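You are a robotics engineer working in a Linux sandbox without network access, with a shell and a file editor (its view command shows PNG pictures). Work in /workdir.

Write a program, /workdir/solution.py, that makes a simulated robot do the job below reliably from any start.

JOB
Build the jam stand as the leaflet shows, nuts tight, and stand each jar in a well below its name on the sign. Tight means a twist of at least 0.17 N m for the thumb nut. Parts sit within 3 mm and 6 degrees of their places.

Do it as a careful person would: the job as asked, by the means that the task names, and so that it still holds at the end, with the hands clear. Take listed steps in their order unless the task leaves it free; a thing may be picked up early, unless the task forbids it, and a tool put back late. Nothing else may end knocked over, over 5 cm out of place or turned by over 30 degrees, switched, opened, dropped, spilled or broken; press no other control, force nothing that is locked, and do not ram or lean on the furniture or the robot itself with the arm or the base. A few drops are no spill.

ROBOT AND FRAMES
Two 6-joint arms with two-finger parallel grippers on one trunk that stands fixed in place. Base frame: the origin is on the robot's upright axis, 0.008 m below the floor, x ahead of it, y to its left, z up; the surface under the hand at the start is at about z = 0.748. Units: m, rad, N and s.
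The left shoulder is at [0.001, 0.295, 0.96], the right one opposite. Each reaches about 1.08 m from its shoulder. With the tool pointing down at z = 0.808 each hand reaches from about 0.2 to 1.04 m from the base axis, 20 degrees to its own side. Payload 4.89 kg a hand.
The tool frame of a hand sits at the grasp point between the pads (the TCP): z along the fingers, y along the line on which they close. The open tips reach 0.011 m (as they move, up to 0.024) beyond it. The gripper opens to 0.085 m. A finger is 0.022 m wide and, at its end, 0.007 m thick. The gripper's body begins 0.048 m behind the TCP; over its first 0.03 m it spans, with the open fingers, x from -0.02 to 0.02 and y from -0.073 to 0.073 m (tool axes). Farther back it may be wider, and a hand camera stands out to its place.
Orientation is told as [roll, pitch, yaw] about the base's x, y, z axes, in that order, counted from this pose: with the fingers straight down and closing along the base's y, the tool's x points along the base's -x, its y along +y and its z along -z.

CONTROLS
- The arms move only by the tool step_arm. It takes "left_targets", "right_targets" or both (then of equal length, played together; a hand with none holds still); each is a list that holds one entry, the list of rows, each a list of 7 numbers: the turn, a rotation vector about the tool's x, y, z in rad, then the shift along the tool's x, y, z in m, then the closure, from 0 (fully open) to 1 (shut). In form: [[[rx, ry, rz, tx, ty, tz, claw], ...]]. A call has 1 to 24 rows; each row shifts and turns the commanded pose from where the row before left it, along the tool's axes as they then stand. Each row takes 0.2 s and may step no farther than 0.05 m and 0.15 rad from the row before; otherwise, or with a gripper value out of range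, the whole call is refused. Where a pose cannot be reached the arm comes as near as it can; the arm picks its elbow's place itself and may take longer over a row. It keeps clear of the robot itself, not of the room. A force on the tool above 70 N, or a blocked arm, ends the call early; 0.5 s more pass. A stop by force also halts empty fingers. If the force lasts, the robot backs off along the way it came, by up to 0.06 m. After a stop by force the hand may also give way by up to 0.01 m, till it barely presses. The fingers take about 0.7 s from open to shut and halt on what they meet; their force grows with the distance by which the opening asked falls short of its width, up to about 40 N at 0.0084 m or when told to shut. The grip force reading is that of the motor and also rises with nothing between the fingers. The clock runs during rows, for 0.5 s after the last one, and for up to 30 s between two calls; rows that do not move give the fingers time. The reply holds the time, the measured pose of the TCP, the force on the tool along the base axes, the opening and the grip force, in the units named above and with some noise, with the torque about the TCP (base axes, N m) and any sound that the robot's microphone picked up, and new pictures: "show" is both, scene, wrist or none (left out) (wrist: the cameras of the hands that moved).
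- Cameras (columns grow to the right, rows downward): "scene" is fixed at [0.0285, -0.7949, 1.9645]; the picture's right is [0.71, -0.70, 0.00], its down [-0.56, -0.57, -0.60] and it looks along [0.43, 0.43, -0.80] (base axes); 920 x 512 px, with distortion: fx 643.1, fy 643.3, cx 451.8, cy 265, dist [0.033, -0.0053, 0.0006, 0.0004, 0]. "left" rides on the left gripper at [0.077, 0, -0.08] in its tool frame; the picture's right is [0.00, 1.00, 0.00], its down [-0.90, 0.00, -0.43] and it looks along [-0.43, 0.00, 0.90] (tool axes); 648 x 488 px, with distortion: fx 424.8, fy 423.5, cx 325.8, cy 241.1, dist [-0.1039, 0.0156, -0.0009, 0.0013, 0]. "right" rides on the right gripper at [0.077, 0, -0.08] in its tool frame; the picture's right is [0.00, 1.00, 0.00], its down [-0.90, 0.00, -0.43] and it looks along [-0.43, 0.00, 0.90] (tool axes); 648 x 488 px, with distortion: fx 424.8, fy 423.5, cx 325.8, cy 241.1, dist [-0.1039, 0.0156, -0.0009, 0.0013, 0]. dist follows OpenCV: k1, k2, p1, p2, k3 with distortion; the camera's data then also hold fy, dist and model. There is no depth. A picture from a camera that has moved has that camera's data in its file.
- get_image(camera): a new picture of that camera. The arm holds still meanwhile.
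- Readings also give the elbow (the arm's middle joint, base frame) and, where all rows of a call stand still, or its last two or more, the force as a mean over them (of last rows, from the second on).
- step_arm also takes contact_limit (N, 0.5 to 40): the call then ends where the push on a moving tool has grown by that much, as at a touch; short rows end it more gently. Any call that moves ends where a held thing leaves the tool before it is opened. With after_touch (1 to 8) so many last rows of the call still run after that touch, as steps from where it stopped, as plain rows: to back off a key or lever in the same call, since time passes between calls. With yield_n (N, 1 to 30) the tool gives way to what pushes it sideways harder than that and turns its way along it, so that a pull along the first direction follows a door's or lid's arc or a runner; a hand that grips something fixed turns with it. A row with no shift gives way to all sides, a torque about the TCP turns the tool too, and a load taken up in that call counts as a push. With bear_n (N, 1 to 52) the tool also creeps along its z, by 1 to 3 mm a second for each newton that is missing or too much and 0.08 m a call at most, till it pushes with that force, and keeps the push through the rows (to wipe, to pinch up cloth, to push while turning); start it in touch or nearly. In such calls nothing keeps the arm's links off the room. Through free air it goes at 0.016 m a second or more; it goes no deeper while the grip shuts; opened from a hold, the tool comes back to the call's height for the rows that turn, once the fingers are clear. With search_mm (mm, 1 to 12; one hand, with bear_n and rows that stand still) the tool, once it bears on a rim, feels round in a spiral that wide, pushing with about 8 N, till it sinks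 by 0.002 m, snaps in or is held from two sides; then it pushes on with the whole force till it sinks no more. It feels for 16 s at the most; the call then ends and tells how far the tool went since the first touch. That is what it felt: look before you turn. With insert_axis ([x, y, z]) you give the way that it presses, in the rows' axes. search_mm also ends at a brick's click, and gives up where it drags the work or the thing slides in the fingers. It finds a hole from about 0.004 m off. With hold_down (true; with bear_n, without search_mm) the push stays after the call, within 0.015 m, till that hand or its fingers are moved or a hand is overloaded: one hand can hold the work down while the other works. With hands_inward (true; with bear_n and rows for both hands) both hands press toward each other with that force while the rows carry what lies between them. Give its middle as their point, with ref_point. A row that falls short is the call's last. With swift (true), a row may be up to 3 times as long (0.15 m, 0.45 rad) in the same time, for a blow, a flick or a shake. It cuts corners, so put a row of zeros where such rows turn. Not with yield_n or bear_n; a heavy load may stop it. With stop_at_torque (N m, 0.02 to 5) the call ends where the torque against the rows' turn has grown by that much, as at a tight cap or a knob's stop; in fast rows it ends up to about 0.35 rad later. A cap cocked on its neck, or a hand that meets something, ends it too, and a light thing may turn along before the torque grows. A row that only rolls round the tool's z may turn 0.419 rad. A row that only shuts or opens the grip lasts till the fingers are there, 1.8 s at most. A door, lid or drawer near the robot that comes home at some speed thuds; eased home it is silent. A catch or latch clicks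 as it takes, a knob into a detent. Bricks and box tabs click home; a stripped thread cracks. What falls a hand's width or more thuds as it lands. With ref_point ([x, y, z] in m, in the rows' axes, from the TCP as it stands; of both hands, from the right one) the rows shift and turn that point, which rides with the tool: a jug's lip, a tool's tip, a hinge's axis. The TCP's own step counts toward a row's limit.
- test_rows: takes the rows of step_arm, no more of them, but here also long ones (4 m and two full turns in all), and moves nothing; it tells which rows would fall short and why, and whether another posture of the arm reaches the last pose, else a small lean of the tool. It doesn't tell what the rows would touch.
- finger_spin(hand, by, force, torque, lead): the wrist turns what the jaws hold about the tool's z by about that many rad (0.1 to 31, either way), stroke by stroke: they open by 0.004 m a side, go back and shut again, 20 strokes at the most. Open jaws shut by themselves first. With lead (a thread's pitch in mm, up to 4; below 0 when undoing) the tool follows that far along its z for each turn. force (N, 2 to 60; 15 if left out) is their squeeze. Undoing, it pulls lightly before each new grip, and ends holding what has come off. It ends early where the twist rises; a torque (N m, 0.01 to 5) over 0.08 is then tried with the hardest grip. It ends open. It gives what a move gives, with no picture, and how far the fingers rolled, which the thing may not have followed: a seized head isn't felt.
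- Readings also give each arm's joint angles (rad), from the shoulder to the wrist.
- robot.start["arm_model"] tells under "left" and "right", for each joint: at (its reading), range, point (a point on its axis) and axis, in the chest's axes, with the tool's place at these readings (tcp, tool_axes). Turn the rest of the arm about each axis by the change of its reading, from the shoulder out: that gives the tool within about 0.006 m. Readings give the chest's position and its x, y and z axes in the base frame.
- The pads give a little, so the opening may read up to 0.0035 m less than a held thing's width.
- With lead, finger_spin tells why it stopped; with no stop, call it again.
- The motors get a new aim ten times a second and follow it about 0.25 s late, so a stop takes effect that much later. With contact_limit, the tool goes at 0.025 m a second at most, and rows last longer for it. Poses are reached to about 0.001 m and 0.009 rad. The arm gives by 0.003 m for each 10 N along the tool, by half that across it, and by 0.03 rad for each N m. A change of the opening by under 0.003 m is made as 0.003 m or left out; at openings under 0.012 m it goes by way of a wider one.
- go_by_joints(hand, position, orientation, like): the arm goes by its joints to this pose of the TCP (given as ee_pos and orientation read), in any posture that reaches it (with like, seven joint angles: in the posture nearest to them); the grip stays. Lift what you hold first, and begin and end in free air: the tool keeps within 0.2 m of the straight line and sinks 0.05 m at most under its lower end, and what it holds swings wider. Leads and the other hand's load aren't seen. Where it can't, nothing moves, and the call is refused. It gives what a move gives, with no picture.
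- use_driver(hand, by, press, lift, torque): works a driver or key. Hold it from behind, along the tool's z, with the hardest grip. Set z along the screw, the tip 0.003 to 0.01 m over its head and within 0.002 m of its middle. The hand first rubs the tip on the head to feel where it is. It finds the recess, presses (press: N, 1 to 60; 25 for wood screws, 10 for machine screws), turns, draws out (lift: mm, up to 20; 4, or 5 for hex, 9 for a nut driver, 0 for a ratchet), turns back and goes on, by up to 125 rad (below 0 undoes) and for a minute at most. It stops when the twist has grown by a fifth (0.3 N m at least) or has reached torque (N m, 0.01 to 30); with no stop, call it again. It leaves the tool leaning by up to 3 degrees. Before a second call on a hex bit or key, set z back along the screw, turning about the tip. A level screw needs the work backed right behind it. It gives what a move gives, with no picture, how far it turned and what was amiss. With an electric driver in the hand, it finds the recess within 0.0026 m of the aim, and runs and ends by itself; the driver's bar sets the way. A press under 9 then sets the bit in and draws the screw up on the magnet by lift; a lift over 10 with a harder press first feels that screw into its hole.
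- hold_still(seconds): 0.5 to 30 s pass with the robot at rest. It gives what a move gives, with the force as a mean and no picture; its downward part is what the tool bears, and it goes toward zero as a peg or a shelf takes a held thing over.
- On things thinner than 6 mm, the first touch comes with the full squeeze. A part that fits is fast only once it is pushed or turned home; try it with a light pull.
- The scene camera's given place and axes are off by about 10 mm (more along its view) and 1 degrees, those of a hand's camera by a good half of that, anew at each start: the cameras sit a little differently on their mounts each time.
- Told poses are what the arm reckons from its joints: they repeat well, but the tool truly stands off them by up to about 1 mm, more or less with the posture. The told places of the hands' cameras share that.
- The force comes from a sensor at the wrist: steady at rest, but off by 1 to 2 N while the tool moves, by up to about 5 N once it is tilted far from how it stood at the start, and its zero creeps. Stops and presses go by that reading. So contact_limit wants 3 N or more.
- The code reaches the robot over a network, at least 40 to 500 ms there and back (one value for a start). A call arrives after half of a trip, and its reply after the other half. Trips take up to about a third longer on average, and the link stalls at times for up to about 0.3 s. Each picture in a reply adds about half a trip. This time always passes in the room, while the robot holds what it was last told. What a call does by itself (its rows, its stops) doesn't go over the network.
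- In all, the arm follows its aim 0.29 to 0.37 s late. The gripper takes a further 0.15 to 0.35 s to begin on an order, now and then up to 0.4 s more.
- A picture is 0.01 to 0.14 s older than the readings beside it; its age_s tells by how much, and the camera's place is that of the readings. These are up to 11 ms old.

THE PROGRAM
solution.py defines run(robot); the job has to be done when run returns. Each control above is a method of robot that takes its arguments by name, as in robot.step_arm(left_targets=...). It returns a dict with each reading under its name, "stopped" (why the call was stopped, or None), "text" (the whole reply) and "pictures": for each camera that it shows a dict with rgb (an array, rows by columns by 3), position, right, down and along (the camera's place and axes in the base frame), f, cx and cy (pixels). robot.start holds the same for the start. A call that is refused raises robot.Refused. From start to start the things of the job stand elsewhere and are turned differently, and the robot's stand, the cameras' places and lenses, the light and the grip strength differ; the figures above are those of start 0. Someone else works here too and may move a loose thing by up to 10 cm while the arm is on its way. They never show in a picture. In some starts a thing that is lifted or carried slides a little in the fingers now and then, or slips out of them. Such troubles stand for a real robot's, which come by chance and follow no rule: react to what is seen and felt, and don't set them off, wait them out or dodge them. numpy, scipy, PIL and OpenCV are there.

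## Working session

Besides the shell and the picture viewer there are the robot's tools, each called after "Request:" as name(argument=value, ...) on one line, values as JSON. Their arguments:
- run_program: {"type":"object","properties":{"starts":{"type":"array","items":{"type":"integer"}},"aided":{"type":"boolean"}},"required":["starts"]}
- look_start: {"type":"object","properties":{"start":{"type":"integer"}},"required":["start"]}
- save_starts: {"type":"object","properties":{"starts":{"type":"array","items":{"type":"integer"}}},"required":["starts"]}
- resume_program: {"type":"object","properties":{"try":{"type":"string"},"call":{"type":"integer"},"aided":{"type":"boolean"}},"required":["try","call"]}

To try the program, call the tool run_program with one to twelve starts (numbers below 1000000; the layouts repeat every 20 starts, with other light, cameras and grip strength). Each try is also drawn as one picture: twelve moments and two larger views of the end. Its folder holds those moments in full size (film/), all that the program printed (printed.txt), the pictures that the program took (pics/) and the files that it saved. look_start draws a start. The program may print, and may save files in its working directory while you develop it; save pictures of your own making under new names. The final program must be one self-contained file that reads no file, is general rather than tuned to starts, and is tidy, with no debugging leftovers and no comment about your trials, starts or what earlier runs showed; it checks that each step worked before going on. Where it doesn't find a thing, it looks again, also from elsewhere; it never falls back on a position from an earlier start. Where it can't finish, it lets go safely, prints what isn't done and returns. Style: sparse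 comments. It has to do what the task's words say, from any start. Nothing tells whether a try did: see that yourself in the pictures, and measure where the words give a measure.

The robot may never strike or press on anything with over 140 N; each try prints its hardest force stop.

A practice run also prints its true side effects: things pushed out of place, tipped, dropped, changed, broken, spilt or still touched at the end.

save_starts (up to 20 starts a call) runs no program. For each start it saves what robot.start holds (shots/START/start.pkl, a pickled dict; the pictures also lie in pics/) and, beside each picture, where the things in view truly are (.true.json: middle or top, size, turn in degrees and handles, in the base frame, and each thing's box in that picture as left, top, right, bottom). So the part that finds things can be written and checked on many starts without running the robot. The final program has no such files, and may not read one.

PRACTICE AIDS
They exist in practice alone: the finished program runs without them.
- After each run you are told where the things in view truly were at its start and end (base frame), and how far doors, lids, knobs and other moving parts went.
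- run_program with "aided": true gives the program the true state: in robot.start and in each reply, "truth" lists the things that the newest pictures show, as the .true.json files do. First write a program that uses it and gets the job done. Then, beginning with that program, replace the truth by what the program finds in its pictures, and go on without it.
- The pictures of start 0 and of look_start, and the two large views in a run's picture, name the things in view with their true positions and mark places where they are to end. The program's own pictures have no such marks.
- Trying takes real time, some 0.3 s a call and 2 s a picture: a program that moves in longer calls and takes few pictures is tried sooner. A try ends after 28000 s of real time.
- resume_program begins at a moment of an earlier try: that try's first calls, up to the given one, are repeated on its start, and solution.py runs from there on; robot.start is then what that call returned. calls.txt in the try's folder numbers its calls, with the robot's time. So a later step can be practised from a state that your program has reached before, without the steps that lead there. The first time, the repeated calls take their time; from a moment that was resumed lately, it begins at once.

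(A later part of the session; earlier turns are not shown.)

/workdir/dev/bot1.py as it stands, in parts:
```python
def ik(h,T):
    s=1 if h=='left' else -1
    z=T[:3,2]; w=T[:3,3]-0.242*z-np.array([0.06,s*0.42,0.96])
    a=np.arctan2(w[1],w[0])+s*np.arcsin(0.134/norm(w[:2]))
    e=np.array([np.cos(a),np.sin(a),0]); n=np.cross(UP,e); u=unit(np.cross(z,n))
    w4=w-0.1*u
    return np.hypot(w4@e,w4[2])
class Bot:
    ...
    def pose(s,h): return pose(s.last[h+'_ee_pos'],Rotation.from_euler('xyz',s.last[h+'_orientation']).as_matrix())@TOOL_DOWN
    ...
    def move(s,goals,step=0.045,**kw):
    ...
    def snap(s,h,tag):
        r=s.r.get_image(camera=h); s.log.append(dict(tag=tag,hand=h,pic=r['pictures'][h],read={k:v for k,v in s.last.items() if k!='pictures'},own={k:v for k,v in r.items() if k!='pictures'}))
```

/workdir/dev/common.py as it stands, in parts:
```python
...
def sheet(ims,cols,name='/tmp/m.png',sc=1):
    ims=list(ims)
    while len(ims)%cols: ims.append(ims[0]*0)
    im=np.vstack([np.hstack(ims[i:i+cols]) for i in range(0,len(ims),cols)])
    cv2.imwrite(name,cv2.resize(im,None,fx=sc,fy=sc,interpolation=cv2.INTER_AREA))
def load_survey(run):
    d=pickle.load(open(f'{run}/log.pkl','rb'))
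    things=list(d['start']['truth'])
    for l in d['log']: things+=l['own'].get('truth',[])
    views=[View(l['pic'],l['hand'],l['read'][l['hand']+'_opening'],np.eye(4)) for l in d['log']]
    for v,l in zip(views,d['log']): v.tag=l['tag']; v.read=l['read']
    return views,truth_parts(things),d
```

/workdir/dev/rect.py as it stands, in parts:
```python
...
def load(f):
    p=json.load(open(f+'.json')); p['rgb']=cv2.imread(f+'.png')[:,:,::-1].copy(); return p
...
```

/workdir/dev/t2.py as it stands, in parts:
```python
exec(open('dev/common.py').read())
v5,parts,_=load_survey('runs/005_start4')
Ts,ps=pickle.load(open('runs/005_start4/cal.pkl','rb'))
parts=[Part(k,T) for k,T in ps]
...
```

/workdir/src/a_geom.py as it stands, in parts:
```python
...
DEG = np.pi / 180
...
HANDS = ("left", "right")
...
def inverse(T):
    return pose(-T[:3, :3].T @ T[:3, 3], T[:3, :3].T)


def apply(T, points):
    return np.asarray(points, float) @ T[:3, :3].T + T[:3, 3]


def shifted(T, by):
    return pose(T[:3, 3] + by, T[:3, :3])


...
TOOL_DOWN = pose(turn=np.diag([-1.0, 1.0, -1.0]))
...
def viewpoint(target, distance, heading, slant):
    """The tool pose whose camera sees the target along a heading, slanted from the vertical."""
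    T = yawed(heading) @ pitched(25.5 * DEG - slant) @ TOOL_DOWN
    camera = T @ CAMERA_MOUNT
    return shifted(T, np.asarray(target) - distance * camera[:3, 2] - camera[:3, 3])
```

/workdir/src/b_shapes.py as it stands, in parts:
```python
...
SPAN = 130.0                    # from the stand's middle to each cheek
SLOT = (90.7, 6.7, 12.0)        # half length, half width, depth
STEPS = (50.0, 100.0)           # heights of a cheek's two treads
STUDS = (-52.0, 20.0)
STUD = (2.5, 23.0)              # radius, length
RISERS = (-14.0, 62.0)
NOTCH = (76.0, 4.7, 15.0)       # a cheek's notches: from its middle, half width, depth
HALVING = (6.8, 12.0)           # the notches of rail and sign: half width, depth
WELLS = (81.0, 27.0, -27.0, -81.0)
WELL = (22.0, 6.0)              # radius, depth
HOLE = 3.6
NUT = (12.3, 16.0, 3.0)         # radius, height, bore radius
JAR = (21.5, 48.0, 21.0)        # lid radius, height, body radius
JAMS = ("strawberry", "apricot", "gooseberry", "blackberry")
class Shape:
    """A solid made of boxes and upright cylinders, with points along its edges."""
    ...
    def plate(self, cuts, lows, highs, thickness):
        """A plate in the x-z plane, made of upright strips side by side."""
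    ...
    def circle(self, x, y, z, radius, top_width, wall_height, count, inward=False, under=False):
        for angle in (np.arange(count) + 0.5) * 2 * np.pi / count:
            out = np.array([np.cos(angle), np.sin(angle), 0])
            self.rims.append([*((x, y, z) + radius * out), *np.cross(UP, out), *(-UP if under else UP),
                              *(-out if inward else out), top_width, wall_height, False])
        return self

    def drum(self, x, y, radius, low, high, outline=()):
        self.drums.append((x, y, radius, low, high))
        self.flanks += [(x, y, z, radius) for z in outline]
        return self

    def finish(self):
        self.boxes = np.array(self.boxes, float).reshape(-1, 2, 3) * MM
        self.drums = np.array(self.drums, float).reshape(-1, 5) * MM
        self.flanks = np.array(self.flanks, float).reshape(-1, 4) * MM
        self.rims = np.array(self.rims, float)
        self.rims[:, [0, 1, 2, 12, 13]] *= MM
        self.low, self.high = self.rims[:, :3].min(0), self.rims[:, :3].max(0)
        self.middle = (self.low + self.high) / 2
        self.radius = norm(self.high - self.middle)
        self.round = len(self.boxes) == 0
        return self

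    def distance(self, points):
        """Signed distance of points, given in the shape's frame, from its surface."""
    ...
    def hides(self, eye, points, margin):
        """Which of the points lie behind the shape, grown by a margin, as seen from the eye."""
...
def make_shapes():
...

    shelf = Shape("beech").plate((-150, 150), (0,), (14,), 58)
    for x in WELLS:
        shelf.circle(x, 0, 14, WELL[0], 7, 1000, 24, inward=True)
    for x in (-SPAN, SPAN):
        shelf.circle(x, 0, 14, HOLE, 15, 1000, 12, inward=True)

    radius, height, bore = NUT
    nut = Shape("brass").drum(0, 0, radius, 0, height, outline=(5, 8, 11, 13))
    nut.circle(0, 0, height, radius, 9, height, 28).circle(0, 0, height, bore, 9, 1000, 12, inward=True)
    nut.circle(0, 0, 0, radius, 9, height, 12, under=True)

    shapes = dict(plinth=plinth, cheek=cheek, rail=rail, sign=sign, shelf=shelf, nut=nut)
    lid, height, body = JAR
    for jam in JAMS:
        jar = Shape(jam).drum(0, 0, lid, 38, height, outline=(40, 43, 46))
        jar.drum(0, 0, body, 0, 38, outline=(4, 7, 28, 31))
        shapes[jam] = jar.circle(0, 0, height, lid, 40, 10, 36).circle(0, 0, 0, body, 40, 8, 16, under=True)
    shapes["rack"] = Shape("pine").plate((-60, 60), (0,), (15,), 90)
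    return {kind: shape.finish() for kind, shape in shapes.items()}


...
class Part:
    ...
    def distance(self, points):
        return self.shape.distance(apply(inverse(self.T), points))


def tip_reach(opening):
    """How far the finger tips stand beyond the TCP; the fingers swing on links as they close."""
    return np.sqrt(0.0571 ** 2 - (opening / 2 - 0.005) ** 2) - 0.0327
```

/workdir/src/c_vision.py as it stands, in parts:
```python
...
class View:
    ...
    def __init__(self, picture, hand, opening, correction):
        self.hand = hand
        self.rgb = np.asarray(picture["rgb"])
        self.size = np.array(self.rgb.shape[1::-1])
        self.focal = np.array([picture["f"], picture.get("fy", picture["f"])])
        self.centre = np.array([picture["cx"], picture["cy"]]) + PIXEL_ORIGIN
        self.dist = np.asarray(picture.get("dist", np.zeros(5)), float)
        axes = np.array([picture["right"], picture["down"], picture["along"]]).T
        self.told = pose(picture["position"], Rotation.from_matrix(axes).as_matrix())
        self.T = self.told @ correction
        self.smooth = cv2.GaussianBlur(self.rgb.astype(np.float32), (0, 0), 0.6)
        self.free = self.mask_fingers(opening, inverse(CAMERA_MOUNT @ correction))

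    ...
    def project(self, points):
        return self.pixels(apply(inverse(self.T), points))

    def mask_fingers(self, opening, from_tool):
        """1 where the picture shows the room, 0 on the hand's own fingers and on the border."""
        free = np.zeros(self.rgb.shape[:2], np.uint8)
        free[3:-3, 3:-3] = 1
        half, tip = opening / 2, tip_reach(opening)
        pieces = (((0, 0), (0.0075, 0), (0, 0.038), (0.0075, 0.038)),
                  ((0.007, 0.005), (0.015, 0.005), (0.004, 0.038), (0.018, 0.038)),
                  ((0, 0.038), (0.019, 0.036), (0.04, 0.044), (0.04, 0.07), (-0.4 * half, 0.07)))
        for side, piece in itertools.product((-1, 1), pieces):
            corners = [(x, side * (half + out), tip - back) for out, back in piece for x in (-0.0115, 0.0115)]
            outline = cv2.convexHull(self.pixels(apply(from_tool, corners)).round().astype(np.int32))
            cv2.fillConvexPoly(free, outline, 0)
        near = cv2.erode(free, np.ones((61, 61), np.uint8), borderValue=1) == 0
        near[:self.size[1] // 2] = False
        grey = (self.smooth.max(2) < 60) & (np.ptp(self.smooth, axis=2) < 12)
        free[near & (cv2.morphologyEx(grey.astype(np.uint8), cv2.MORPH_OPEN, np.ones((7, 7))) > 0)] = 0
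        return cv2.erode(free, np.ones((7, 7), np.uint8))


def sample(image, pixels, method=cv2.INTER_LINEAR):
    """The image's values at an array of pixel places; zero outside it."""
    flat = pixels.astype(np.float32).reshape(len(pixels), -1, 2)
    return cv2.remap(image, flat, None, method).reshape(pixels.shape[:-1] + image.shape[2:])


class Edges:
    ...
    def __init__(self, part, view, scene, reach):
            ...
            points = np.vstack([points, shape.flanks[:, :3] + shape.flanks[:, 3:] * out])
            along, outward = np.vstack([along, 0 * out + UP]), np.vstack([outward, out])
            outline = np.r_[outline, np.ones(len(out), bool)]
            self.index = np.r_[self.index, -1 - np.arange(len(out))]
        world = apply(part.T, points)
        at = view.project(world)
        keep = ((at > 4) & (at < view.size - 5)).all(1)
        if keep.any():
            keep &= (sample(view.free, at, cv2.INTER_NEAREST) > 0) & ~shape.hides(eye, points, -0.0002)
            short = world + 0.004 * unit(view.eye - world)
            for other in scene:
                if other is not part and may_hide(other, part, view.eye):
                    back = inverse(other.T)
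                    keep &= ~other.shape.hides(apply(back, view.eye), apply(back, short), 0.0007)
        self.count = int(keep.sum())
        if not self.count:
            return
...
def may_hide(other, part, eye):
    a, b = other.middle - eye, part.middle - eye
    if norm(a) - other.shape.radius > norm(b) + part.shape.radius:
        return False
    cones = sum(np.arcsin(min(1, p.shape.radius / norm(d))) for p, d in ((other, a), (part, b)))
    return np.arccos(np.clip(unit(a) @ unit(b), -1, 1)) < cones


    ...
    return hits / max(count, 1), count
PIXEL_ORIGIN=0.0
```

```bash
cd /workdir; python3 - <<'E'
import re
s=open('src/b_shapes.py').read()
s=s.replace('SLOT = (90.7, 6.7, 12.0)','SLOT = (90.6, 6.7, 12.0)').replace('STUDS = (-52.0, 20.0)','STUDS = (-55.0, 21.0)').replace('STUD = (2.5, 23.0)','STUD = (3.0, 22.0)').replace('NOTCH = (76.0, 4.7, 15.0)','NOTCH = (76.0, 4.6, 15.0)').replace('HALVING = (6.8, 12.0)','HALVING = (6.7, 12.0)').replace('WELL = (22.0, 6.0)','WELL = (22.1, 8.0)').replace('NUT = (12.3, 16.0, 3.0)','NUT = (12.4, 16.0, 3.25)').replace('JAR = (21.5, 48.0, 21.0)        # lid radius, height, body radius','JAR = (21.5, 48.0)              # radius, height')
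s=s.replace('outline=(5, 8, 11, 13))','outline=(6, 8.5, 11, 13.5))').replace('nut.circle(0, 0, 0, radius, 9, height, 12, under=True)','nut.circle(0, 0, 4.8, radius, 9, height, 12, under=True)')
s=s.replace('''    lid, height, body = JAR
    for jam in JAMS:
        jar = Shape(jam).drum(0, 0, lid, 38, height, outline=(40, 43, 46))
        jar.drum(0, 0, body, 0, 38, outline=(4, 7, 28, 31))
        shapes[jam] = jar.circle(0, 0, height, lid, 40, 10, 36).circle(0, 0, 0, body, 40, 8, 16, under=True)
    shapes["rack"] = Shape("pine").plate((-60, 60), (0,), (15,), 90)
''','''    radius, height = JAR
    for jam in JAMS:
        jar = Shape(jam).drum(0, 0, radius, 0, height, outline=(4, 7, 28, 30, 41, 43, 45))
        jar.circle(0, 0, height - 0.3, radius - 0.5, 40, 10, 36)
        shapes[jam] = jar.circle(0, 0, 1, radius - 0.5, 40, 8, 16, under=True)
    shapes["cheek rack"] = Shape("pine").plate((-60, 60), (0,), (21,), 92)
    shapes["sign rack"] = Shape("pine").plate((-60, 60), (0,), (14,), 74)
''')
s=s.replace('''        self.low, self.high = self.rims[:, :3].min(0), self.rims[:, :3].max(0)
''','''        self.high = self.rims[:, :3].max(0)
        self.low = self.high * (-1, -1, 0)
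''')
open('src/b_shapes.py','w').write(s)
s=open('src/c_vision.py').read()
s=s.replace("~shape.hides(eye, points, -0.0002)","~shape.hides(eye, points, -0.0008 if shape.round else -0.0002)").replace(" + PIXEL_ORIGIN","").replace("PIXEL_ORIGIN=0.0\n","")
s=s.replace("half, tip = opening / 2, tip_reach(opening)","half, tip = opening / 2, tip_reach(opening) - 0.0015")
open('src/c_vision.py','w').write(s)
E
cat src/a_geom.py dev/bot1.py > solution.py; cat >> solution.py <<'E'
def run(robot):
    import pickle
    b=Bot(robot)
    for x,yl,yr,hd,sl in ((0.66,0.05,-0.52,0,14),(0.66,0.3,-0.3,0,14),(0.66,0.52,-0.05,0,14),(0.87,0.5,-0.05,20,28),(0.87,0.28,-0.28,0,28),(0.87,0.05,-0.5,-20,28)):
        b.move({'left':viewpoint((x,yl,0.74),0.52,hd*DEG,sl*DEG),'right':viewpoint((x,yr,0.74),0.52,hd*DEG,sl*DEG)})
        for h in HANDS: b.snap(h,'survey')
    c=np.array([t for l in b.log for t in l['own']['truth'] if t['name']=='stand plinth'][0]['centre'])
    park={h:pose((0.45,s*0.6,1.1))@TOOL_DOWN for h,s in zip(HANDS,(1,-1))}
    b.move(park)
    for h,s in zip(HANDS,(1,-1)):
        for hd,sl,d in ((-115,25,0.34),(-60,45,0.36),(0,40,0.34),(50,22,0.33)):
            T=viewpoint(c+[-0.02,s*0.10,0],d,s*hd*DEG,sl*DEG)
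            while ik(h,T)>0.805: T=shifted(T,[-0.01,s*0.003,0])
            b.move({h:T}); b.snap(h,'close')
        b.move({h:park[h]})
    pickle.dump(dict(log=b.log,start=robot.start),open('log.pkl','wb'))
E
```

```text
(no output)
```

Request:
run_program(starts=[1,9,10,13,14,17,19,22,24,26], aided=true)

```text
start 1: the program ran to its end; ended at 60 s after 37 calls; force stops 0; side effects: none; picture: runs/008_start1/film.png
truly, at the start (base frame, m): stand plinth middle [0.822, -0.193, 0.76], turned -105.0 degrees; stepped cheek middle [0.792, -0.49, 0.822], turned -84.0 degrees; stepped cheek middle [0.786, -0.437, 0.822], turned -84.0 degrees; cross rail middle [0.597, -0.135, 0.768], turned -108.0 degrees; jam sign middle [0.635, -0.147, 0.797], turned -108.0 degrees; jar shelf middle [0.794, 0.058, 0.757], turned -8.0 degrees; jar shelf middle [0.806, 0.143, 0.757], turned -6.0 degrees; gooseberry jar middle [0.564, -0.405, 0.774], turned -100.0 degrees; apricot jar middle [0.575, -0.615, 0.774], turned 117.0 degrees; strawberry jar middle [0.554, -0.533, 0.774], turned 30.0 degrees; blackberry jar middle [0.638, -0.339, 0.774], turned -10.0 degrees; blackberry jar middle [0.644, -0.452, 0.774], turned -79.0 degrees; strawberry jar middle [0.734, -0.695, 0.774], turned 51.0 degrees; apricot jar middle [0.732, -0.608, 0.774], turned -6.0 degrees; gooseberry jar middle [0.967, -0.585, 0.774], turned 41.0 degrees; thumb nut middle [0.607, 0.082, 0.758], turned -130.0 degrees
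truly, at the end (base frame, m): stand plinth middle [0.822, -0.193, 0.76], turned -105.0 degrees; stepped cheek middle [0.792, -0.49, 0.822], turned -84.0 degrees; stepped cheek middle [0.786, -0.437, 0.822], turned -84.0 degrees; cross rail middle [0.597, -0.135, 0.768], turned -108.0 degrees; jam sign middle [0.635, -0.147, 0.797], turned -108.0 degrees; jar shelf middle [0.794, 0.058, 0.757], turned -8.0 degrees; jar shelf middle [0.806, 0.143, 0.757], turned -6.0 degrees; gooseberry jar middle [0.564, -0.405, 0.774], turned -100.0 degrees; apricot jar middle [0.575, -0.615, 0.774], turned 117.0 degrees; strawberry jar middle [0.554, -0.533, 0.774], turned 30.0 degrees; blackberry jar middle [0.638, -0.339, 0.774], turned -10.0 degrees; blackberry jar middle [0.644, -0.452, 0.774], turned -79.0 degrees; strawberry jar middle [0.734, -0.695, 0.774], turned 51.0 degrees; apricot jar middle [0.732, -0.608, 0.774], turned -6.0 degrees; gooseberry jar middle [0.967, -0.585, 0.774], turned 41.0 degrees; thumb nut middle [0.607, 0.082, 0.758], turned -130.0 degrees

start 9: the program ran to its end; ended at 57 s after 37 calls; force stops 0; side effects: none; picture: runs/008_start9/film.png
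truly, at the start (base frame, m): stand plinth middle [0.854, 0.006, 0.752], turned -89.0 degrees; stepped cheek middle [0.901, -0.273, 0.814], turned -95.0 degrees; stepped cheek middle [0.906, -0.219, 0.814], turned -95.0 degrees; cross rail middle [0.647, 0.018, 0.76], turned -87.0 degrees; jam sign middle [0.687, 0.021, 0.789], turned -87.0 degrees; jar shelf middle [0.776, 0.234, 0.749], turned 0.0 degrees; jar shelf middle [0.774, 0.329, 0.749], turned -1.0 degrees; gooseberry jar middle [0.607, -0.211, 0.766], turned -114.0 degrees; apricot jar middle [0.777, -0.349, 0.766], turned -102.0 degrees; strawberry jar middle [0.719, -0.471, 0.766], turned 142.0 degrees; blackberry jar middle [0.684, -0.256, 0.766], turned -25.0 degrees; blackberry jar middle [1.054, -0.322, 0.766], turned -178.0 degrees; strawberry jar middle [0.615, -0.399, 0.766], turned 65.0 degrees; apricot jar middle [0.921, -0.438, 0.766], turned 110.0 degrees; gooseberry jar middle [0.885, -0.346, 0.766], turned -53.0 degrees; thumb nut middle [0.837, 0.435, 0.75], turned 64.0 degrees
truly, at the end (base frame, m): stand plinth middle [0.854, 0.006, 0.752], turned -89.0 degrees; stepped cheek middle [0.901, -0.273, 0.814], turned -95.0 degrees; stepped cheek middle [0.906, -0.219, 0.814], turned -95.0 degrees; cross rail middle [0.647, 0.018, 0.76], turned -87.0 degrees; jam sign middle [0.687, 0.021, 0.789], turned -87.0 degrees; jar shelf middle [0.776, 0.234, 0.749], turned 0.0 degrees; jar shelf middle [0.774, 0.329, 0.749], turned -1.0 degrees; gooseberry jar middle [0.607, -0.211, 0.766], turned -114.0 degrees; apricot jar middle [0.777, -0.349, 0.766], turned -102.0 degrees; strawberry jar middle [0.719, -0.471, 0.766], turned 142.0 degrees; blackberry jar middle [0.684, -0.256, 0.766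], turned -25.0 degrees; blackberry jar middle [1.054, -0.322, 0.766], turned -178.0 degrees; strawberry jar middle [0.615, -0.399, 0.766], turned 65.0 degrees; apricot jar middle [0.921, -0.438, 0.766], turned 110.0 degrees; gooseberry jar middle [0.885, -0.346, 0.766], turned -53.0 degrees; thumb nut middle [0.837, 0.435, 0.75], turned 64.0 degrees

start 10: the program ran to its end; ended at 55 s after 37 calls; force stops 0; side effects: none; picture: runs/008_start10/film.png
truly, at the start (base frame, m): stand plinth middle [0.819, 0.174, 0.742], turned -90.0 degrees; stepped cheek middle [0.948, -0.116, 0.804], turned -75.0 degrees; stepped cheek middle [0.934, -0.064, 0.804], turned -75.0 degrees; cross rail middle [0.612, 0.154, 0.75], turned -79.0 degrees; jam sign middle [0.652, 0.161, 0.779], turned -79.0 degrees; jar shelf middle [0.716, 0.4, 0.739], turned 6.0 degrees; jar shelf middle [0.738, 0.48, 0.739], turned 6.0 degrees; gooseberry jar middle [0.648, -0.104, 0.756], turned -175.0 degrees; apricot jar middle [0.705, -0.18, 0.756], turned -80.0 degrees; strawberry jar middle [0.678, -0.254, 0.756], turned 167.0 degrees; blackberry jar middle [0.645, -0.035, 0.756], turned -14.0 degrees; blackberry jar middle [0.829, -0.277, 0.756], turned 100.0 degrees; strawberry jar middle [0.729, -0.074, 0.756], turned 121.0 degrees; apricot jar middle [0.985, -0.198, 0.756], turned -102.0 degrees; gooseberry jar middle [0.904, -0.313, 0.756], turned -85.0 degrees; thumb nut middle [0.641, 0.596, 0.74], turned 58.0 degrees
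truly, at the end (base frame, m): stand plinth middle [0.819, 0.174, 0.742], turned -90.0 degrees; stepped cheek middle [0.948, -0.116, 0.804], turned -75.0 degrees; stepped cheek middle [0.934, -0.064, 0.804], turned -75.0 degrees; cross rail middle [0.612, 0.154, 0.75], turned -79.0 degrees; jam sign middle [0.652, 0.161, 0.779], turned -79.0 degrees; jar shelf middle [0.716, 0.4, 0.739], turned 6.0 degrees; jar shelf middle [0.738, 0.48, 0.739], turned 6.0 degrees; gooseberry jar middle [0.648, -0.104, 0.756], turned -175.0 degrees; apricot jar middle [0.705, -0.18, 0.756], turned -80.0 degrees; strawberry jar middle [0.678, -0.254, 0.756], turned 167.0 degrees; blackberry jar middle [0.645, -0.035, 0.756], turned -14.0 degrees; blackberry jar middle [0.829, -0.277, 0.756], turned 100.0 degrees; strawberry jar middle [0.729, -0.074, 0.756], turned 121.0 degrees; apricot jar middle [0.985, -0.198, 0.756], turned -102.0 degrees; gooseberry jar middle [0.904, -0.313, 0.756], turned -85.0 degrees; thumb nut middle [0.641, 0.596, 0.74], turned 58.0 degrees

start 13: the program ran to its end; ended at 61 s after 37 calls; force stops 0; side effects: none; picture: runs/008_start13/film.png
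truly, at the start (base frame, m): stand plinth middle [0.701, -0.023, 0.756], turned -91.0 degrees; stepped cheek middle [0.706, -0.299, 0.818], turned -77.0 degrees; stepped cheek middle [0.694, -0.246, 0.818], turned -77.0 degrees; cross rail middle [0.489, -0.09, 0.764], turned -86.0 degrees; jam sign middle [0.529, -0.087, 0.793], turned -86.0 degrees; jar shelf middle [0.599, 0.203, 0.753], turned 6.0 degrees; jar shelf middle [0.608, 0.295, 0.753], turned 0.0 degrees; gooseberry jar middle [0.448, -0.277, 0.77], turned -96.0 degrees; apricot jar middle [0.439, -0.191, 0.77], turned 173.0 degrees; strawberry jar middle [0.508, -0.368, 0.77], turned 87.0 degrees; blackberry jar middle [0.612, -0.41, 0.77], turned -8.0 degrees; blackberry jar middle [0.589, -0.523, 0.77], turned -169.0 degrees; strawberry jar middle [0.719, -0.512, 0.77], turned 84.0 degrees; apricot jar middle [0.686, -0.373, 0.77], turned -1.0 degrees; gooseberry jar middle [0.852, -0.384, 0.77], turned -30.0 degrees; thumb nut middle [0.634, 0.436, 0.754], turned 96.0 degrees
truly, at the end (base frame, m): stand plinth middle [0.701, -0.023, 0.756], turned -91.0 degrees; stepped cheek middle [0.706, -0.299, 0.818], turned -77.0 degrees; stepped cheek middle [0.694, -0.246, 0.818], turned -77.0 degrees; cross rail middle [0.489, -0.09, 0.764], turned -86.0 degrees; jam sign middle [0.529, -0.087, 0.793], turned -86.0 degrees; jar shelf middle [0.599, 0.203, 0.753], turned 6.0 degrees; jar shelf middle [0.608, 0.295, 0.753], turned 0.0 degrees; gooseberry jar middle [0.448, -0.277, 0.77], turned -96.0 degrees; apricot jar middle [0.439, -0.191, 0.77], turned 173.0 degrees; strawberry jar middle [0.508, -0.368, 0.77], turned 87.0 degrees; blackberry jar middle [0.612, -0.41, 0.77], turned -8.0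 degrees; blackberry jar middle [0.589, -0.523, 0.77], turned -169.0 degrees; strawberry jar middle [0.719, -0.512, 0.77], turned 84.0 degrees; apricot jar middle [0.686, -0.373, 0.77], turned -1.0 degrees; gooseberry jar middle [0.852, -0.384, 0.77], turned -30.0 degrees; thumb nut middle [0.58, 0.435, 0.754], turned 6.0 degrees

start 14: the program ran to its end; ended at 62 s after 37 calls; force stops 0; side effects: none; picture: runs/008_start14/film.png
truly, at the start (base frame, m): stand plinth middle [0.854, -0.034, 0.75], turned -95.0 degrees; stepped cheek middle [0.918, -0.343, 0.812], turned -83.0 degrees; stepped cheek middle [0.912, -0.289, 0.812], turned -83.0 degrees; cross rail middle [0.656, -0.041, 0.758], turned -93.0 degrees; jam sign middle [0.696, -0.043, 0.787], turned -93.0 degrees; jar shelf middle [0.809, 0.231, 0.747], turned 17.0 degrees; jar shelf middle [0.875, 0.48, 0.747], turned 3.0 degrees; gooseberry jar middle [0.702, -0.365, 0.764], turned -178.0 degrees; apricot jar middle [0.853, -0.507, 0.764], turned -77.0 degrees; strawberry jar middle [0.611, -0.422, 0.764], turned 139.0 degrees; blackberry jar middle [0.673, -0.537, 0.764], turned 128.0 degrees; blackberry jar middle [0.731, -0.281, 0.764], turned 44.0 degrees; strawberry jar middle [0.764, -0.531, 0.764], turned -20.0 degrees; apricot jar middle [0.773, -0.407, 0.764], turned 48.0 degrees; gooseberry jar middle [0.946, -0.479, 0.764], turned 118.0 degrees; thumb nut middle [0.601, 0.301, 0.748], turned 117.0 degrees
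truly, at the end (base frame, m): stand plinth middle [0.854, -0.034, 0.75], turned -95.0 degrees; stepped cheek middle [0.918, -0.343, 0.812], turned -83.0 degrees; stepped cheek middle [0.912, -0.289, 0.812], turned -83.0 degrees; cross rail middle [0.656, -0.041, 0.758], turned -93.0 degrees; jam sign middle [0.696, -0.043, 0.787], turned -93.0 degrees; jar shelf middle [0.809, 0.231, 0.747], turned 17.0 degrees; jar shelf middle [0.875, 0.48, 0.747], turned 3.0 degrees; gooseberry jar middle [0.702, -0.365, 0.764], turned -178.0 degrees; apricot jar middle [0.853, -0.507, 0.764], turned -77.0 degrees; strawberry jar middle [0.611, -0.422, 0.764], turned 139.0 degrees; blackberry jar middle [0.673, -0.537, 0.764], turned 128.0 degrees; blackberry jar middle [0.731, -0.281, 0.764], turned 44.0 degrees; strawberry jar middle [0.764, -0.531, 0.764], turned -20.0 degrees; apricot jar middle [0.773, -0.407, 0.764], turned 48.0 degrees; gooseberry jar middle [0.946, -0.479, 0.764], turned 118.0 degrees; thumb nut middle [0.601, 0.301, 0.748], turned 117.0 degrees

start 17: the program ran to its end; ended at 66 s after 37 calls; force stops 0; side effects: none; picture: runs/008_start17/film.png
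truly, at the start (base frame, m): stand plinth middle [0.702, 0.089, 0.742], turned -91.0 degrees; stepped cheek middle [0.765, -0.2, 0.805], turned -73.0 degrees; stepped cheek middle [0.75, -0.148, 0.805], turned -73.0 degrees; cross rail middle [0.502, 0.032, 0.75], turned -88.0 degrees; jam sign middle [0.542, 0.034, 0.78], turned -88.0 degrees; jar shelf middle [0.611, 0.299, 0.739], turned 1.0 degrees; jar shelf middle [0.51, 0.521, 0.739], turned 100.0 degrees; gooseberry jar middle [0.43, 0.015, 0.756], turned 163.0 degrees; apricot jar middle [0.707, -0.283, 0.756], turned -13.0 degrees; strawberry jar middle [0.487, -0.309, 0.756], turned -52.0 degrees; blackberry jar middle [0.432, -0.225, 0.756], turned -173.0 degrees; blackberry jar middle [0.49, -0.39, 0.756], turned 59.0 degrees; strawberry jar middle [0.558, -0.259, 0.756], turned 170.0 degrees; apricot jar middle [0.615, -0.365, 0.756], turned 97.0 degrees; gooseberry jar middle [0.839, -0.381, 0.756], turned 174.0 degrees; thumb nut middle [0.647, 0.466, 0.74], turned 78.0 degrees
truly, at the end (base frame, m): stand plinth middle [0.702, 0.089, 0.742], turned -91.0 degrees; stepped cheek middle [0.765, -0.2, 0.805], turned -73.0 degrees; stepped cheek middle [0.75, -0.148, 0.805], turned -73.0 degrees; cross rail middle [0.502, 0.032, 0.75], turned -88.0 degrees; jam sign middle [0.542, 0.034, 0.78], turned -88.0 degrees; jar shelf middle [0.611, 0.299, 0.739], turned 1.0 degrees; jar shelf middle [0.51, 0.521, 0.739], turned 100.0 degrees; gooseberry jar middle [0.43, 0.015, 0.756], turned 163.0 degrees; apricot jar middle [0.707, -0.283, 0.756], turned -13.0 degrees; strawberry jar middle [0.487, -0.309, 0.756], turned -52.0 degrees; blackberry jar middle [0.432, -0.225, 0.756], turned -173.0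 degrees; blackberry jar middle [0.49, -0.39, 0.756], turned 59.0 degrees; strawberry jar middle [0.558, -0.259, 0.756], turned 170.0 degrees; apricot jar middle [0.615, -0.365, 0.756], turned 97.0 degrees; gooseberry jar middle [0.839, -0.381, 0.756], turned 174.0 degrees; thumb nut middle [0.742, 0.474, 0.74], turned -108.0 degrees

start 19: the program ran to its end; ended at 52 s after 37 calls; force stops 0; side effects: none; picture: runs/008_start19/film.png
truly, at the start (base frame, m): stand plinth middle [0.704, -0.089, 0.758], turned -106.0 degrees; stepped cheek middle [0.633, -0.359, 0.821], turned -102.0 degrees; stepped cheek middle [0.644, -0.307, 0.821], turned -102.0 degrees; cross rail middle [0.492, -0.04, 0.766], turned -103.0 degrees; jam sign middle [0.531, -0.049, 0.796], turned -103.0 degrees; jar shelf middle [0.682, 0.134, 0.755], turned -7.0 degrees; jar shelf middle [0.714, 0.238, 0.755], turned -7.0 degrees; gooseberry jar middle [0.515, -0.472, 0.772], turned 79.0 degrees; apricot jar middle [0.597, -0.566, 0.772], turned -92.0 degrees; strawberry jar middle [0.447, -0.428, 0.772], turned -99.0 degrees; blackberry jar middle [0.467, -0.266, 0.772], turned -47.0 degrees; blackberry jar middle [0.656, -0.489, 0.772], turned -12.0 degrees; strawberry jar middle [0.486, -0.351, 0.772], turned -56.0 degrees; apricot jar middle [0.84, -0.511, 0.772], turned -116.0 degrees; gooseberry jar middle [0.827, -0.373, 0.772], turned 6.0 degrees; thumb nut middle [0.771, 0.38, 0.756], turned 99.0 degrees
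truly, at the end (base frame, m): stand plinth middle [0.704, -0.089, 0.758], turned -106.0 degrees; stepped cheek middle [0.633, -0.359, 0.821], turned -102.0 degrees; stepped cheek middle [0.644, -0.307, 0.821], turned -102.0 degrees; cross rail middle [0.492, -0.04, 0.766], turned -103.0 degrees; jam sign middle [0.531, -0.049, 0.796], turned -103.0 degrees; jar shelf middle [0.682, 0.134, 0.755], turned -7.0 degrees; jar shelf middle [0.714, 0.238, 0.755], turned -7.0 degrees; gooseberry jar middle [0.515, -0.472, 0.772], turned 79.0 degrees; apricot jar middle [0.597, -0.566, 0.772], turned -92.0 degrees; strawberry jar middle [0.447, -0.428, 0.772], turned -99.0 degrees; blackberry jar middle [0.467, -0.266, 0.772], turned -47.0 degrees; blackberry jar middle [0.656, -0.489, 0.772], turned -12.0 degrees; strawberry jar middle [0.486, -0.351, 0.772], turned -56.0 degrees; apricot jar middle [0.84, -0.511, 0.772], turned -116.0 degrees; gooseberry jar middle [0.827, -0.373, 0.772], turned 6.0 degrees; thumb nut middle [0.771, 0.38, 0.756], turned 99.0 degrees

start 22: the program ran to its end; ended at 60 s after 37 calls; force stops 0; side effects: none; picture: runs/008_start22/film.png
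truly, at the start (base frame, m): stand plinth middle [0.852, -0.008, 0.741], turned -91.0 degrees; stepped cheek middle [0.883, -0.302, 0.803], turned -87.0 degrees; stepped cheek middle [0.88, -0.248, 0.803], turned -87.0 degrees; cross rail middle [0.639, -0.016, 0.749], turned -81.0 degrees; jam sign middle [0.678, -0.01, 0.778], turned -81.0 degrees; jar shelf middle [0.766, 0.205, 0.738], turned 1.0 degrees; jar shelf middle [0.874, 0.315, 0.738], turned -5.0 degrees; gooseberry jar middle [0.874, -0.396, 0.755], turned -119.0 degrees; apricot jar middle [0.669, -0.26, 0.755], turned 169.0 degrees; strawberry jar middle [0.802, -0.412, 0.755], turned 91.0 degrees; blackberry jar middle [0.75, -0.247, 0.755], turned 9.0 degrees; blackberry jar middle [0.823, -0.527, 0.755], turned -45.0 degrees; strawberry jar middle [0.706, -0.427, 0.755], turned -105.0 degrees; apricot jar middle [1.065, -0.374, 0.755], turned -155.0 degrees; gooseberry jar middle [1.113, -0.296, 0.755], turned 31.0 degrees; thumb nut middle [0.999, 0.224, 0.739], turned -24.0 degrees
truly, at the end (base frame, m): stand plinth middle [0.852, -0.008, 0.741], turned -91.0 degrees; stepped cheek middle [0.883, -0.302, 0.803], turned -87.0 degrees; stepped cheek middle [0.88, -0.248, 0.803], turned -87.0 degrees; cross rail middle [0.639, -0.016, 0.749], turned -81.0 degrees; jam sign middle [0.678, -0.01, 0.778], turned -81.0 degrees; jar shelf middle [0.766, 0.205, 0.738], turned 1.0 degrees; jar shelf middle [0.874, 0.315, 0.738], turned -5.0 degrees; gooseberry jar middle [0.874, -0.396, 0.755], turned -119.0 degrees; apricot jar middle [0.669, -0.26, 0.755], turned 169.0 degrees; strawberry jar middle [0.802, -0.412, 0.755], turned 91.0 degrees; blackberry jar middle [0.75, -0.247, 0.755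], turned 9.0 degrees; blackberry jar middle [0.823, -0.527, 0.755], turned -45.0 degrees; strawberry jar middle [0.706, -0.427, 0.755], turned -105.0 degrees; apricot jar middle [1.065, -0.374, 0.755], turned -155.0 degrees; gooseberry jar middle [1.113, -0.296, 0.755], turned 31.0 degrees; thumb nut middle [0.999, 0.224, 0.739], turned -24.0 degrees

start 24: the program ran to its end; ended at 52 s after 37 calls; force stops 0; side effects: none; picture: runs/008_start24/film.png
truly, at the start (base frame, m): stand plinth middle [0.837, 0.158, 0.747], turned 80.0 degrees; stepped cheek middle [0.81, -0.155, 0.81], turned -75.0 degrees; stepped cheek middle [0.797, -0.103, 0.81], turned -75.0 degrees; cross rail middle [0.625, 0.138, 0.755], turned -84.0 degrees; jam sign middle [0.665, 0.143, 0.785], turned -84.0 degrees; jar shelf middle [0.783, 0.387, 0.744], turned 7.0 degrees; jar shelf middle [0.812, 0.629, 0.744], turned -109.0 degrees; gooseberry jar middle [0.678, -0.053, 0.761], turned -88.0 degrees; apricot jar middle [0.783, -0.364, 0.761], turned 38.0 degrees; strawberry jar middle [0.655, -0.27, 0.761], turned 122.0 degrees; blackberry jar middle [0.598, 0.025, 0.761], turned -88.0 degrees; blackberry jar middle [0.607, -0.134, 0.761], turned 42.0 degrees; strawberry jar middle [1.037, -0.051, 0.761], turned 107.0 degrees; apricot jar middle [0.799, -0.273, 0.761], turned -137.0 degrees; gooseberry jar middle [0.951, -0.256, 0.761], turned 169.0 degrees; thumb nut middle [0.657, 0.582, 0.745], turned -65.0 degrees
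truly, at the end (base frame, m): stand plinth middle [0.837, 0.158, 0.747], turned 80.0 degrees; stepped cheek middle [0.81, -0.155, 0.81], turned -75.0 degrees; stepped cheek middle [0.797, -0.103, 0.81], turned -75.0 degrees; cross rail middle [0.625, 0.138, 0.755], turned -84.0 degrees; jam sign middle [0.665, 0.143, 0.785], turned -84.0 degrees; jar shelf middle [0.783, 0.387, 0.744], turned 7.0 degrees; jar shelf middle [0.812, 0.629, 0.744], turned -109.0 degrees; gooseberry jar middle [0.678, -0.053, 0.761], turned -88.0 degrees; apricot jar middle [0.783, -0.364, 0.761], turned 38.0 degrees; strawberry jar middle [0.655, -0.27, 0.761], turned 122.0 degrees; blackberry jar middle [0.598, 0.025, 0.761], turned -88.0 degrees; blackberry jar middle [0.607, -0.134, 0.761], turned 42.0 degrees; strawberry jar middle [1.037, -0.051, 0.761], turned 107.0 degrees; apricot jar middle [0.799, -0.273, 0.761], turned -137.0 degrees; gooseberry jar middle [0.951, -0.256, 0.761], turned 169.0 degrees; thumb nut middle [0.657, 0.582, 0.745], turned -65.0 degrees

start 26: the program ran to its end; ended at 65 s after 37 calls; force stops 0; side effects: none; picture: runs/008_start26/film.png
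truly, at the start (base frame, m): stand plinth middle [0.783, 0.062, 0.747], turned -86.0 degrees; stepped cheek middle [0.907, -0.211, 0.809], turned -59.0 degrees; stepped cheek middle [0.879, -0.165, 0.809], turned -59.0 degrees; cross rail middle [0.504, 0.096, 0.75], turned -84.0 degrees; jam sign middle [0.598, 0.079, 0.784], turned -89.0 degrees; jar shelf middle [0.654, 0.53, 0.744], turned -15.0 degrees; jar shelf middle [0.717, 0.387, 0.744], turned 10.0 degrees; gooseberry jar middle [0.646, -0.31, 0.761], turned 164.0 degrees; apricot jar middle [0.555, -0.22, 0.761], turned -41.0 degrees; strawberry jar middle [0.627, -0.236, 0.761], turned -173.0 degrees; blackberry jar middle [0.685, -0.151, 0.761], turned 8.0 degrees; blackberry jar middle [0.889, -0.39, 0.761], turned -80.0 degrees; strawberry jar middle [0.566, -0.362, 0.761], turned -162.0 degrees; apricot jar middle [0.674, -0.43, 0.761], turned 6.0 degrees; gooseberry jar middle [0.784, -0.343, 0.761], turned -179.0 degrees; thumb nut middle [0.856, 0.277, 0.745], turned -32.0 degrees
truly, at the end (base frame, m): stand plinth middle [0.783, 0.062, 0.747], turned -86.0 degrees; stepped cheek middle [0.907, -0.211, 0.809], turned -59.0 degrees; stepped cheek middle [0.879, -0.165, 0.809], turned -59.0 degrees; cross rail middle [0.504, 0.096, 0.75], turned -84.0 degrees; jam sign middle [0.598, 0.079, 0.784], turned -89.0 degrees; jar shelf middle [0.654, 0.53, 0.744], turned -15.0 degrees; jar shelf middle [0.717, 0.387, 0.744], turned 10.0 degrees; gooseberry jar middle [0.646, -0.31, 0.761], turned 164.0 degrees; apricot jar middle [0.555, -0.22, 0.761], turned -41.0 degrees; strawberry jar middle [0.627, -0.236, 0.761], turned -173.0 degrees; blackberry jar middle [0.685, -0.151, 0.761], turned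 8.0 degrees; blackberry jar middle [0.889, -0.39, 0.761], turned -80.0 degrees; strawberry jar middle [0.566, -0.362, 0.761], turned -162.0 degrees; apricot jar middle [0.674, -0.43, 0.761], turned 6.0 degrees; gooseberry jar middle [0.784, -0.343, 0.761], turned -179.0 degrees; thumb nut middle [0.856, 0.277, 0.745], turned -32.0 degrees
```

```bash
cd /workdir; python3 dev/t1.py runs/005_start* runs/008_start* | sed 's/np.float64//g' | grep -E "^(runs|left|right)" | cut -c1-52 | paste - - -
```

```text
runs/005_start0 6.000739097595215	left [-1.33 -2.47  1.68 -0.13  0.76 -0.04] [0.11 0.1	right [-5.56 -0.32  2.29 -0.48  0.01 -0.24] [0.21 0.
runs/005_start2 7.064018487930298	left [-1.57  4.05 -1.43 -0.05 -0.41  0.62] [0.22 0.2	right [-1.37  0.59  2.7  -0.25 -0.09 -0.22] [0.19 0.
runs/005_start4 7.356254816055298	left [ -0.95  -5.23 -12.34  -0.55  -0.05  -0.02] [0.	right [ 1.07  6.27 -9.8  -0.59  1.21  0.57] [0.1  0.
runs/005_start6 6.48684549331665	left [  4.32   4.71 -10.04  -0.28   0.32  -0.1 ] [0.	right [-0.66  1.42 -3.76 -0.23  0.13  0.15] [0.18 0.
runs/008_start1 6.783100605010986	left [ 5.    0.25 -8.16 -0.37 -0.15  0.1 ] [0.2  0.1	right [ -1.79  -2.84 -16.51   0.18   0.03   0.29] [0
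runs/008_start10 7.711585521697998	left [-4.06 -1.97  4.12  0.7  -0.1   0.38] [0.09 0.1	right [-7.15 -3.91  0.25 -0.67 -0.01  0.41] [0.14 0.
runs/008_start13 7.01566743850708	left [  3.64   3.37 -20.74  -0.3   -0.98  -1.08] [0.	right [ 0.39 -5.6  -1.06  0.1  -0.19 -0.03] [0.2  0.
runs/008_start14 7.323940277099609	left [-3.24  1.34  5.06  0.16  0.19 -0.24] [0.18 0.0	right [ -1.63  -0.07 -12.08  -0.16  -0.35   0.18] [0
runs/008_start17 6.438165664672852	left [-3.28 -2.9   2.77  0.25 -0.75 -0.48] [0.12 0.0	right [8.41 3.22 1.88 0.24 0.45 0.14] [0.15 0.17 0.3
runs/008_start19 6.651684522628784	left [  3.07   2.74 -17.     0.34   0.36  -0.11] [0.	right [-0.54  1.51 -2.06  0.21 -0.43 -0.18] [0.18 0.
runs/008_start22 6.687793493270874	left [-2.89  1.73  0.36  0.73  0.06  0.53] [0.16 0.1	right [-2.8   0.89  4.45 -0.61  0.35  0.15] [0.13 0.
runs/008_start24 6.808209419250488	left [-2.53  1.63 -1.75 -0.16 -0.44 -0.23] [0.19 0.1	right [-2.15 -5.74  4.73  0.06 -0.06 -0.21] [0.13 0.
runs/008_start26 6.291432619094849	left [-0.67  6.21  1.21  0.44 -0.38 -0.01] [0.24 0.1	right [ 1.29  4.23 -4.88 -0.14 -0.2   0.06] [0.17 0.
runs/008_start9 6.9166176319122314	left [-0.35  1.81 -1.94  0.48 -0.03  0.18] [0.23 0.1	right [-1.58  6.54 -5.4   0.1  -0.66 -0.47] [0.13 0.Traceback (most recent call last):
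  File "/workdir/dev/t1.py", line 28, in <module>
    sheet([draw(views[i],parts,sc=1.5) for i in (8,13,18,20)],2)
                ~~~~~^^^
IndexError: list index out of range
```

```bash
cd /workdir; cat > dev/t4.py <<'E'
exec(open('dev/common.py').read())
def skin(sh,n=300):
    rng=np.random.default_rng(0); P=rng.uniform(sh.low,sh.high,(n*10,3)); d=sh.distance(P); return P[d<-0.0028][:n]
def white(views):
    px=np.vstack([v.smooth[::6,::6][v.free[::6,::6]>0] for v in views]); 
    px=np.vstack([(lambda p:p[(p[:,2]>np.percentile(p[:,2],80))&(p.max(1)<250)])(v.smooth[::6,::6][v.free[::6,::6]>0]) for v in views])
    return np.median(px/px[:,1:2],0)
D={}
for run in sorted(glob.glob('runs/00[58]_start*')):
    views,_,_=load_survey(run); Ts,ps=pickle.load(open(run+'/cal.pkl','rb')); parts=[Part(k,T) for k,T in ps]
    W={h:white([v for v in views if v.hand==h and v.tag=='survey']) for h in HANDS}
    print(run[-7:],W['left'],W['right'],np.std([white([v])/W[v.hand] for v in views],0),end=' | ')
    for v,T in zip(views,Ts):
        v.T=T; im=v.smooth/W[v.hand]; lev=np.percentile(im.min(2)[v.free>0],92); im=(im/lev).astype('f4')
        for p in parts:
            P=apply(p.T,skin(p.shape,60)); at=v.project(P); ok=sample(v.free,at,0)>0
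            for o in parts:
                if o is not p and may_hide(o,p,v.eye): ok&=~o.shape.hides(apply(inverse(o.T),v.eye),apply(inverse(o.T),P),0.003)
            if p.kind in JAMS: ok&=P[:,2]>p.T[2,3]+0.036
            D.setdefault(p.kind,[]).append(sample(im,at)[ok])
        D.setdefault('all',[]).append(im[::24,::24][v.free[::24,::24]>0])
pickle.dump(D,open('/tmp/col.pkl','wb'))
ims=[];ims2=[]
for k,l in D.items():
    c=np.vstack(l); hsv=cv2.cvtColor(c[None],cv2.COLOR_RGB2HSV)[0]; h=(hsv[:,0]+180)%360-180
    print('\n',k,'H',np.percentile(h,[2,10,50,90,98]).round(),'S',np.percentile(hsv[:,1],[2,10,50,90,98]),'V',np.percentile(hsv[:,2],[2,10,50,90,98]),end='')
    if k in('plinth','cheek','rail','shelf','nut','apricot','all'):
        for a,r,L in((hsv[:,1],1,ims),(hsv[:,2],1.5,ims2)):
            H=np.histogram2d(a,h,(50,60),((0,r),(0,60)))[0]; im=cv2.resize((255*(H/H.max())**0.35).astype('u1'),(240,200),interpolation=0); im[:,::40]=90; im[::40]=90; cv2.putText(im,k,(130,15),0,0.5,255); L.append(im)
sheet(ims+ims2,7)
E
python3 dev/t4.py
```

```text
_start0 [1.09 1.   0.87] [1.17 1.   0.84] [0.   0.   0.01] | _start2 [1.09 1.   0.92] [1.01 1.   0.95] [0.01 0.   0.  ] | _start4 [1.14 1.   0.88] [1.12 1.   0.91] [0.01 0.   0.  ] | _start6 [1.15 1.   0.88] [1.14 1.   0.88] [0. 0. 0.] | _start1 [1.08 1.   0.91] [1.15 1.   0.88] [0. 0. 0.] | start10 [1.06 1.   0.88] [1.11 1.   0.86] [0.01 0.   0.01] | start13 [1.12 1.   0.88] [1.13 1.   0.87] [0.   0.   0.01] | start14 [1.11 1.   0.89] [1.15 1.   0.89] [0. 0. 0.] | start17 [1.08 1.   0.94] [1.13 1.   0.9 ] [0.01 0.   0.01] | start19 [1.09 1.   0.87] [1.14 1.   0.88] [0.01 0.   0.01] | start22 [1.18 1.   0.85] [1.17 1.   0.83] [0.   0.   0.01] | start24 [1.13 1.   0.86] [1.15 1.   0.84] [0.01 0.   0.01] | start26 [1.08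 1.   0.89] [1.1 1.  0.9] [0.01 0.   0.01] | _start9 [1.15 1.   0.84] [1.12 1.   0.85] [0.01 0.   0.01] | 
 plinth H [17. 21. 24. 25. 26.] S [0.26 0.45 0.57 0.63 0.72] V [0.24 0.45 0.54 0.61 0.68]
 cheek H [15. 26. 30. 32. 33.] S [0.15 0.46 0.59 0.66 0.71] V [0.42 0.56 0.79 0.98 1.09]
 rail H [16. 34. 38. 48. 60.] S [0.15 0.19 0.27 0.33 0.42] V [0.4  0.72 1.05 1.14 1.19]
 sign H [-123. -120. -114.  -20.   87.] S [0.15 0.27 0.51 0.66 0.72] V [0.27 0.35 0.66 0.87 0.99]
 shelf H [28. 30. 32. 33. 34.] S [0.42 0.51 0.6  0.65 0.75] V [0.51 0.73 0.97 1.06 1.13]
 gooseberry H [80. 82. 84. 87. 90.] S [0.41 0.48 0.67 0.74 0.76] V [0.57 0.65 0.74 0.85 0.93]
 apricot H [24. 26. 29. 31. 31.] S [0.54 0.67 0.86 0.95 0.97] V [0.71 0.94 1.04 1.12 1.17]
 strawberry H [-5. -4. -3. -2. -1.] S [0.5  0.57 0.72 0.79 0.81] V [0.71 0.82 0.89 0.96 1.01]
 blackberry H [-95. -93. -89. -86. -84.] S [0.32 0.35 0.55 0.61 0.63] V [0.47 0.54 0.61 0.76 0.84]
 nut H [29. 34. 39. 44. 52.] S [0.43 0.66 0.78 0.92 0.97] V [0.21 0.42 0.61 0.95 1.17]
 all H [-158. -106.   27.   42.  108.] S [0.   0.01 0.11 0.59 0.68] V [0.27 0.49 0.8  1.02 1.08]
```

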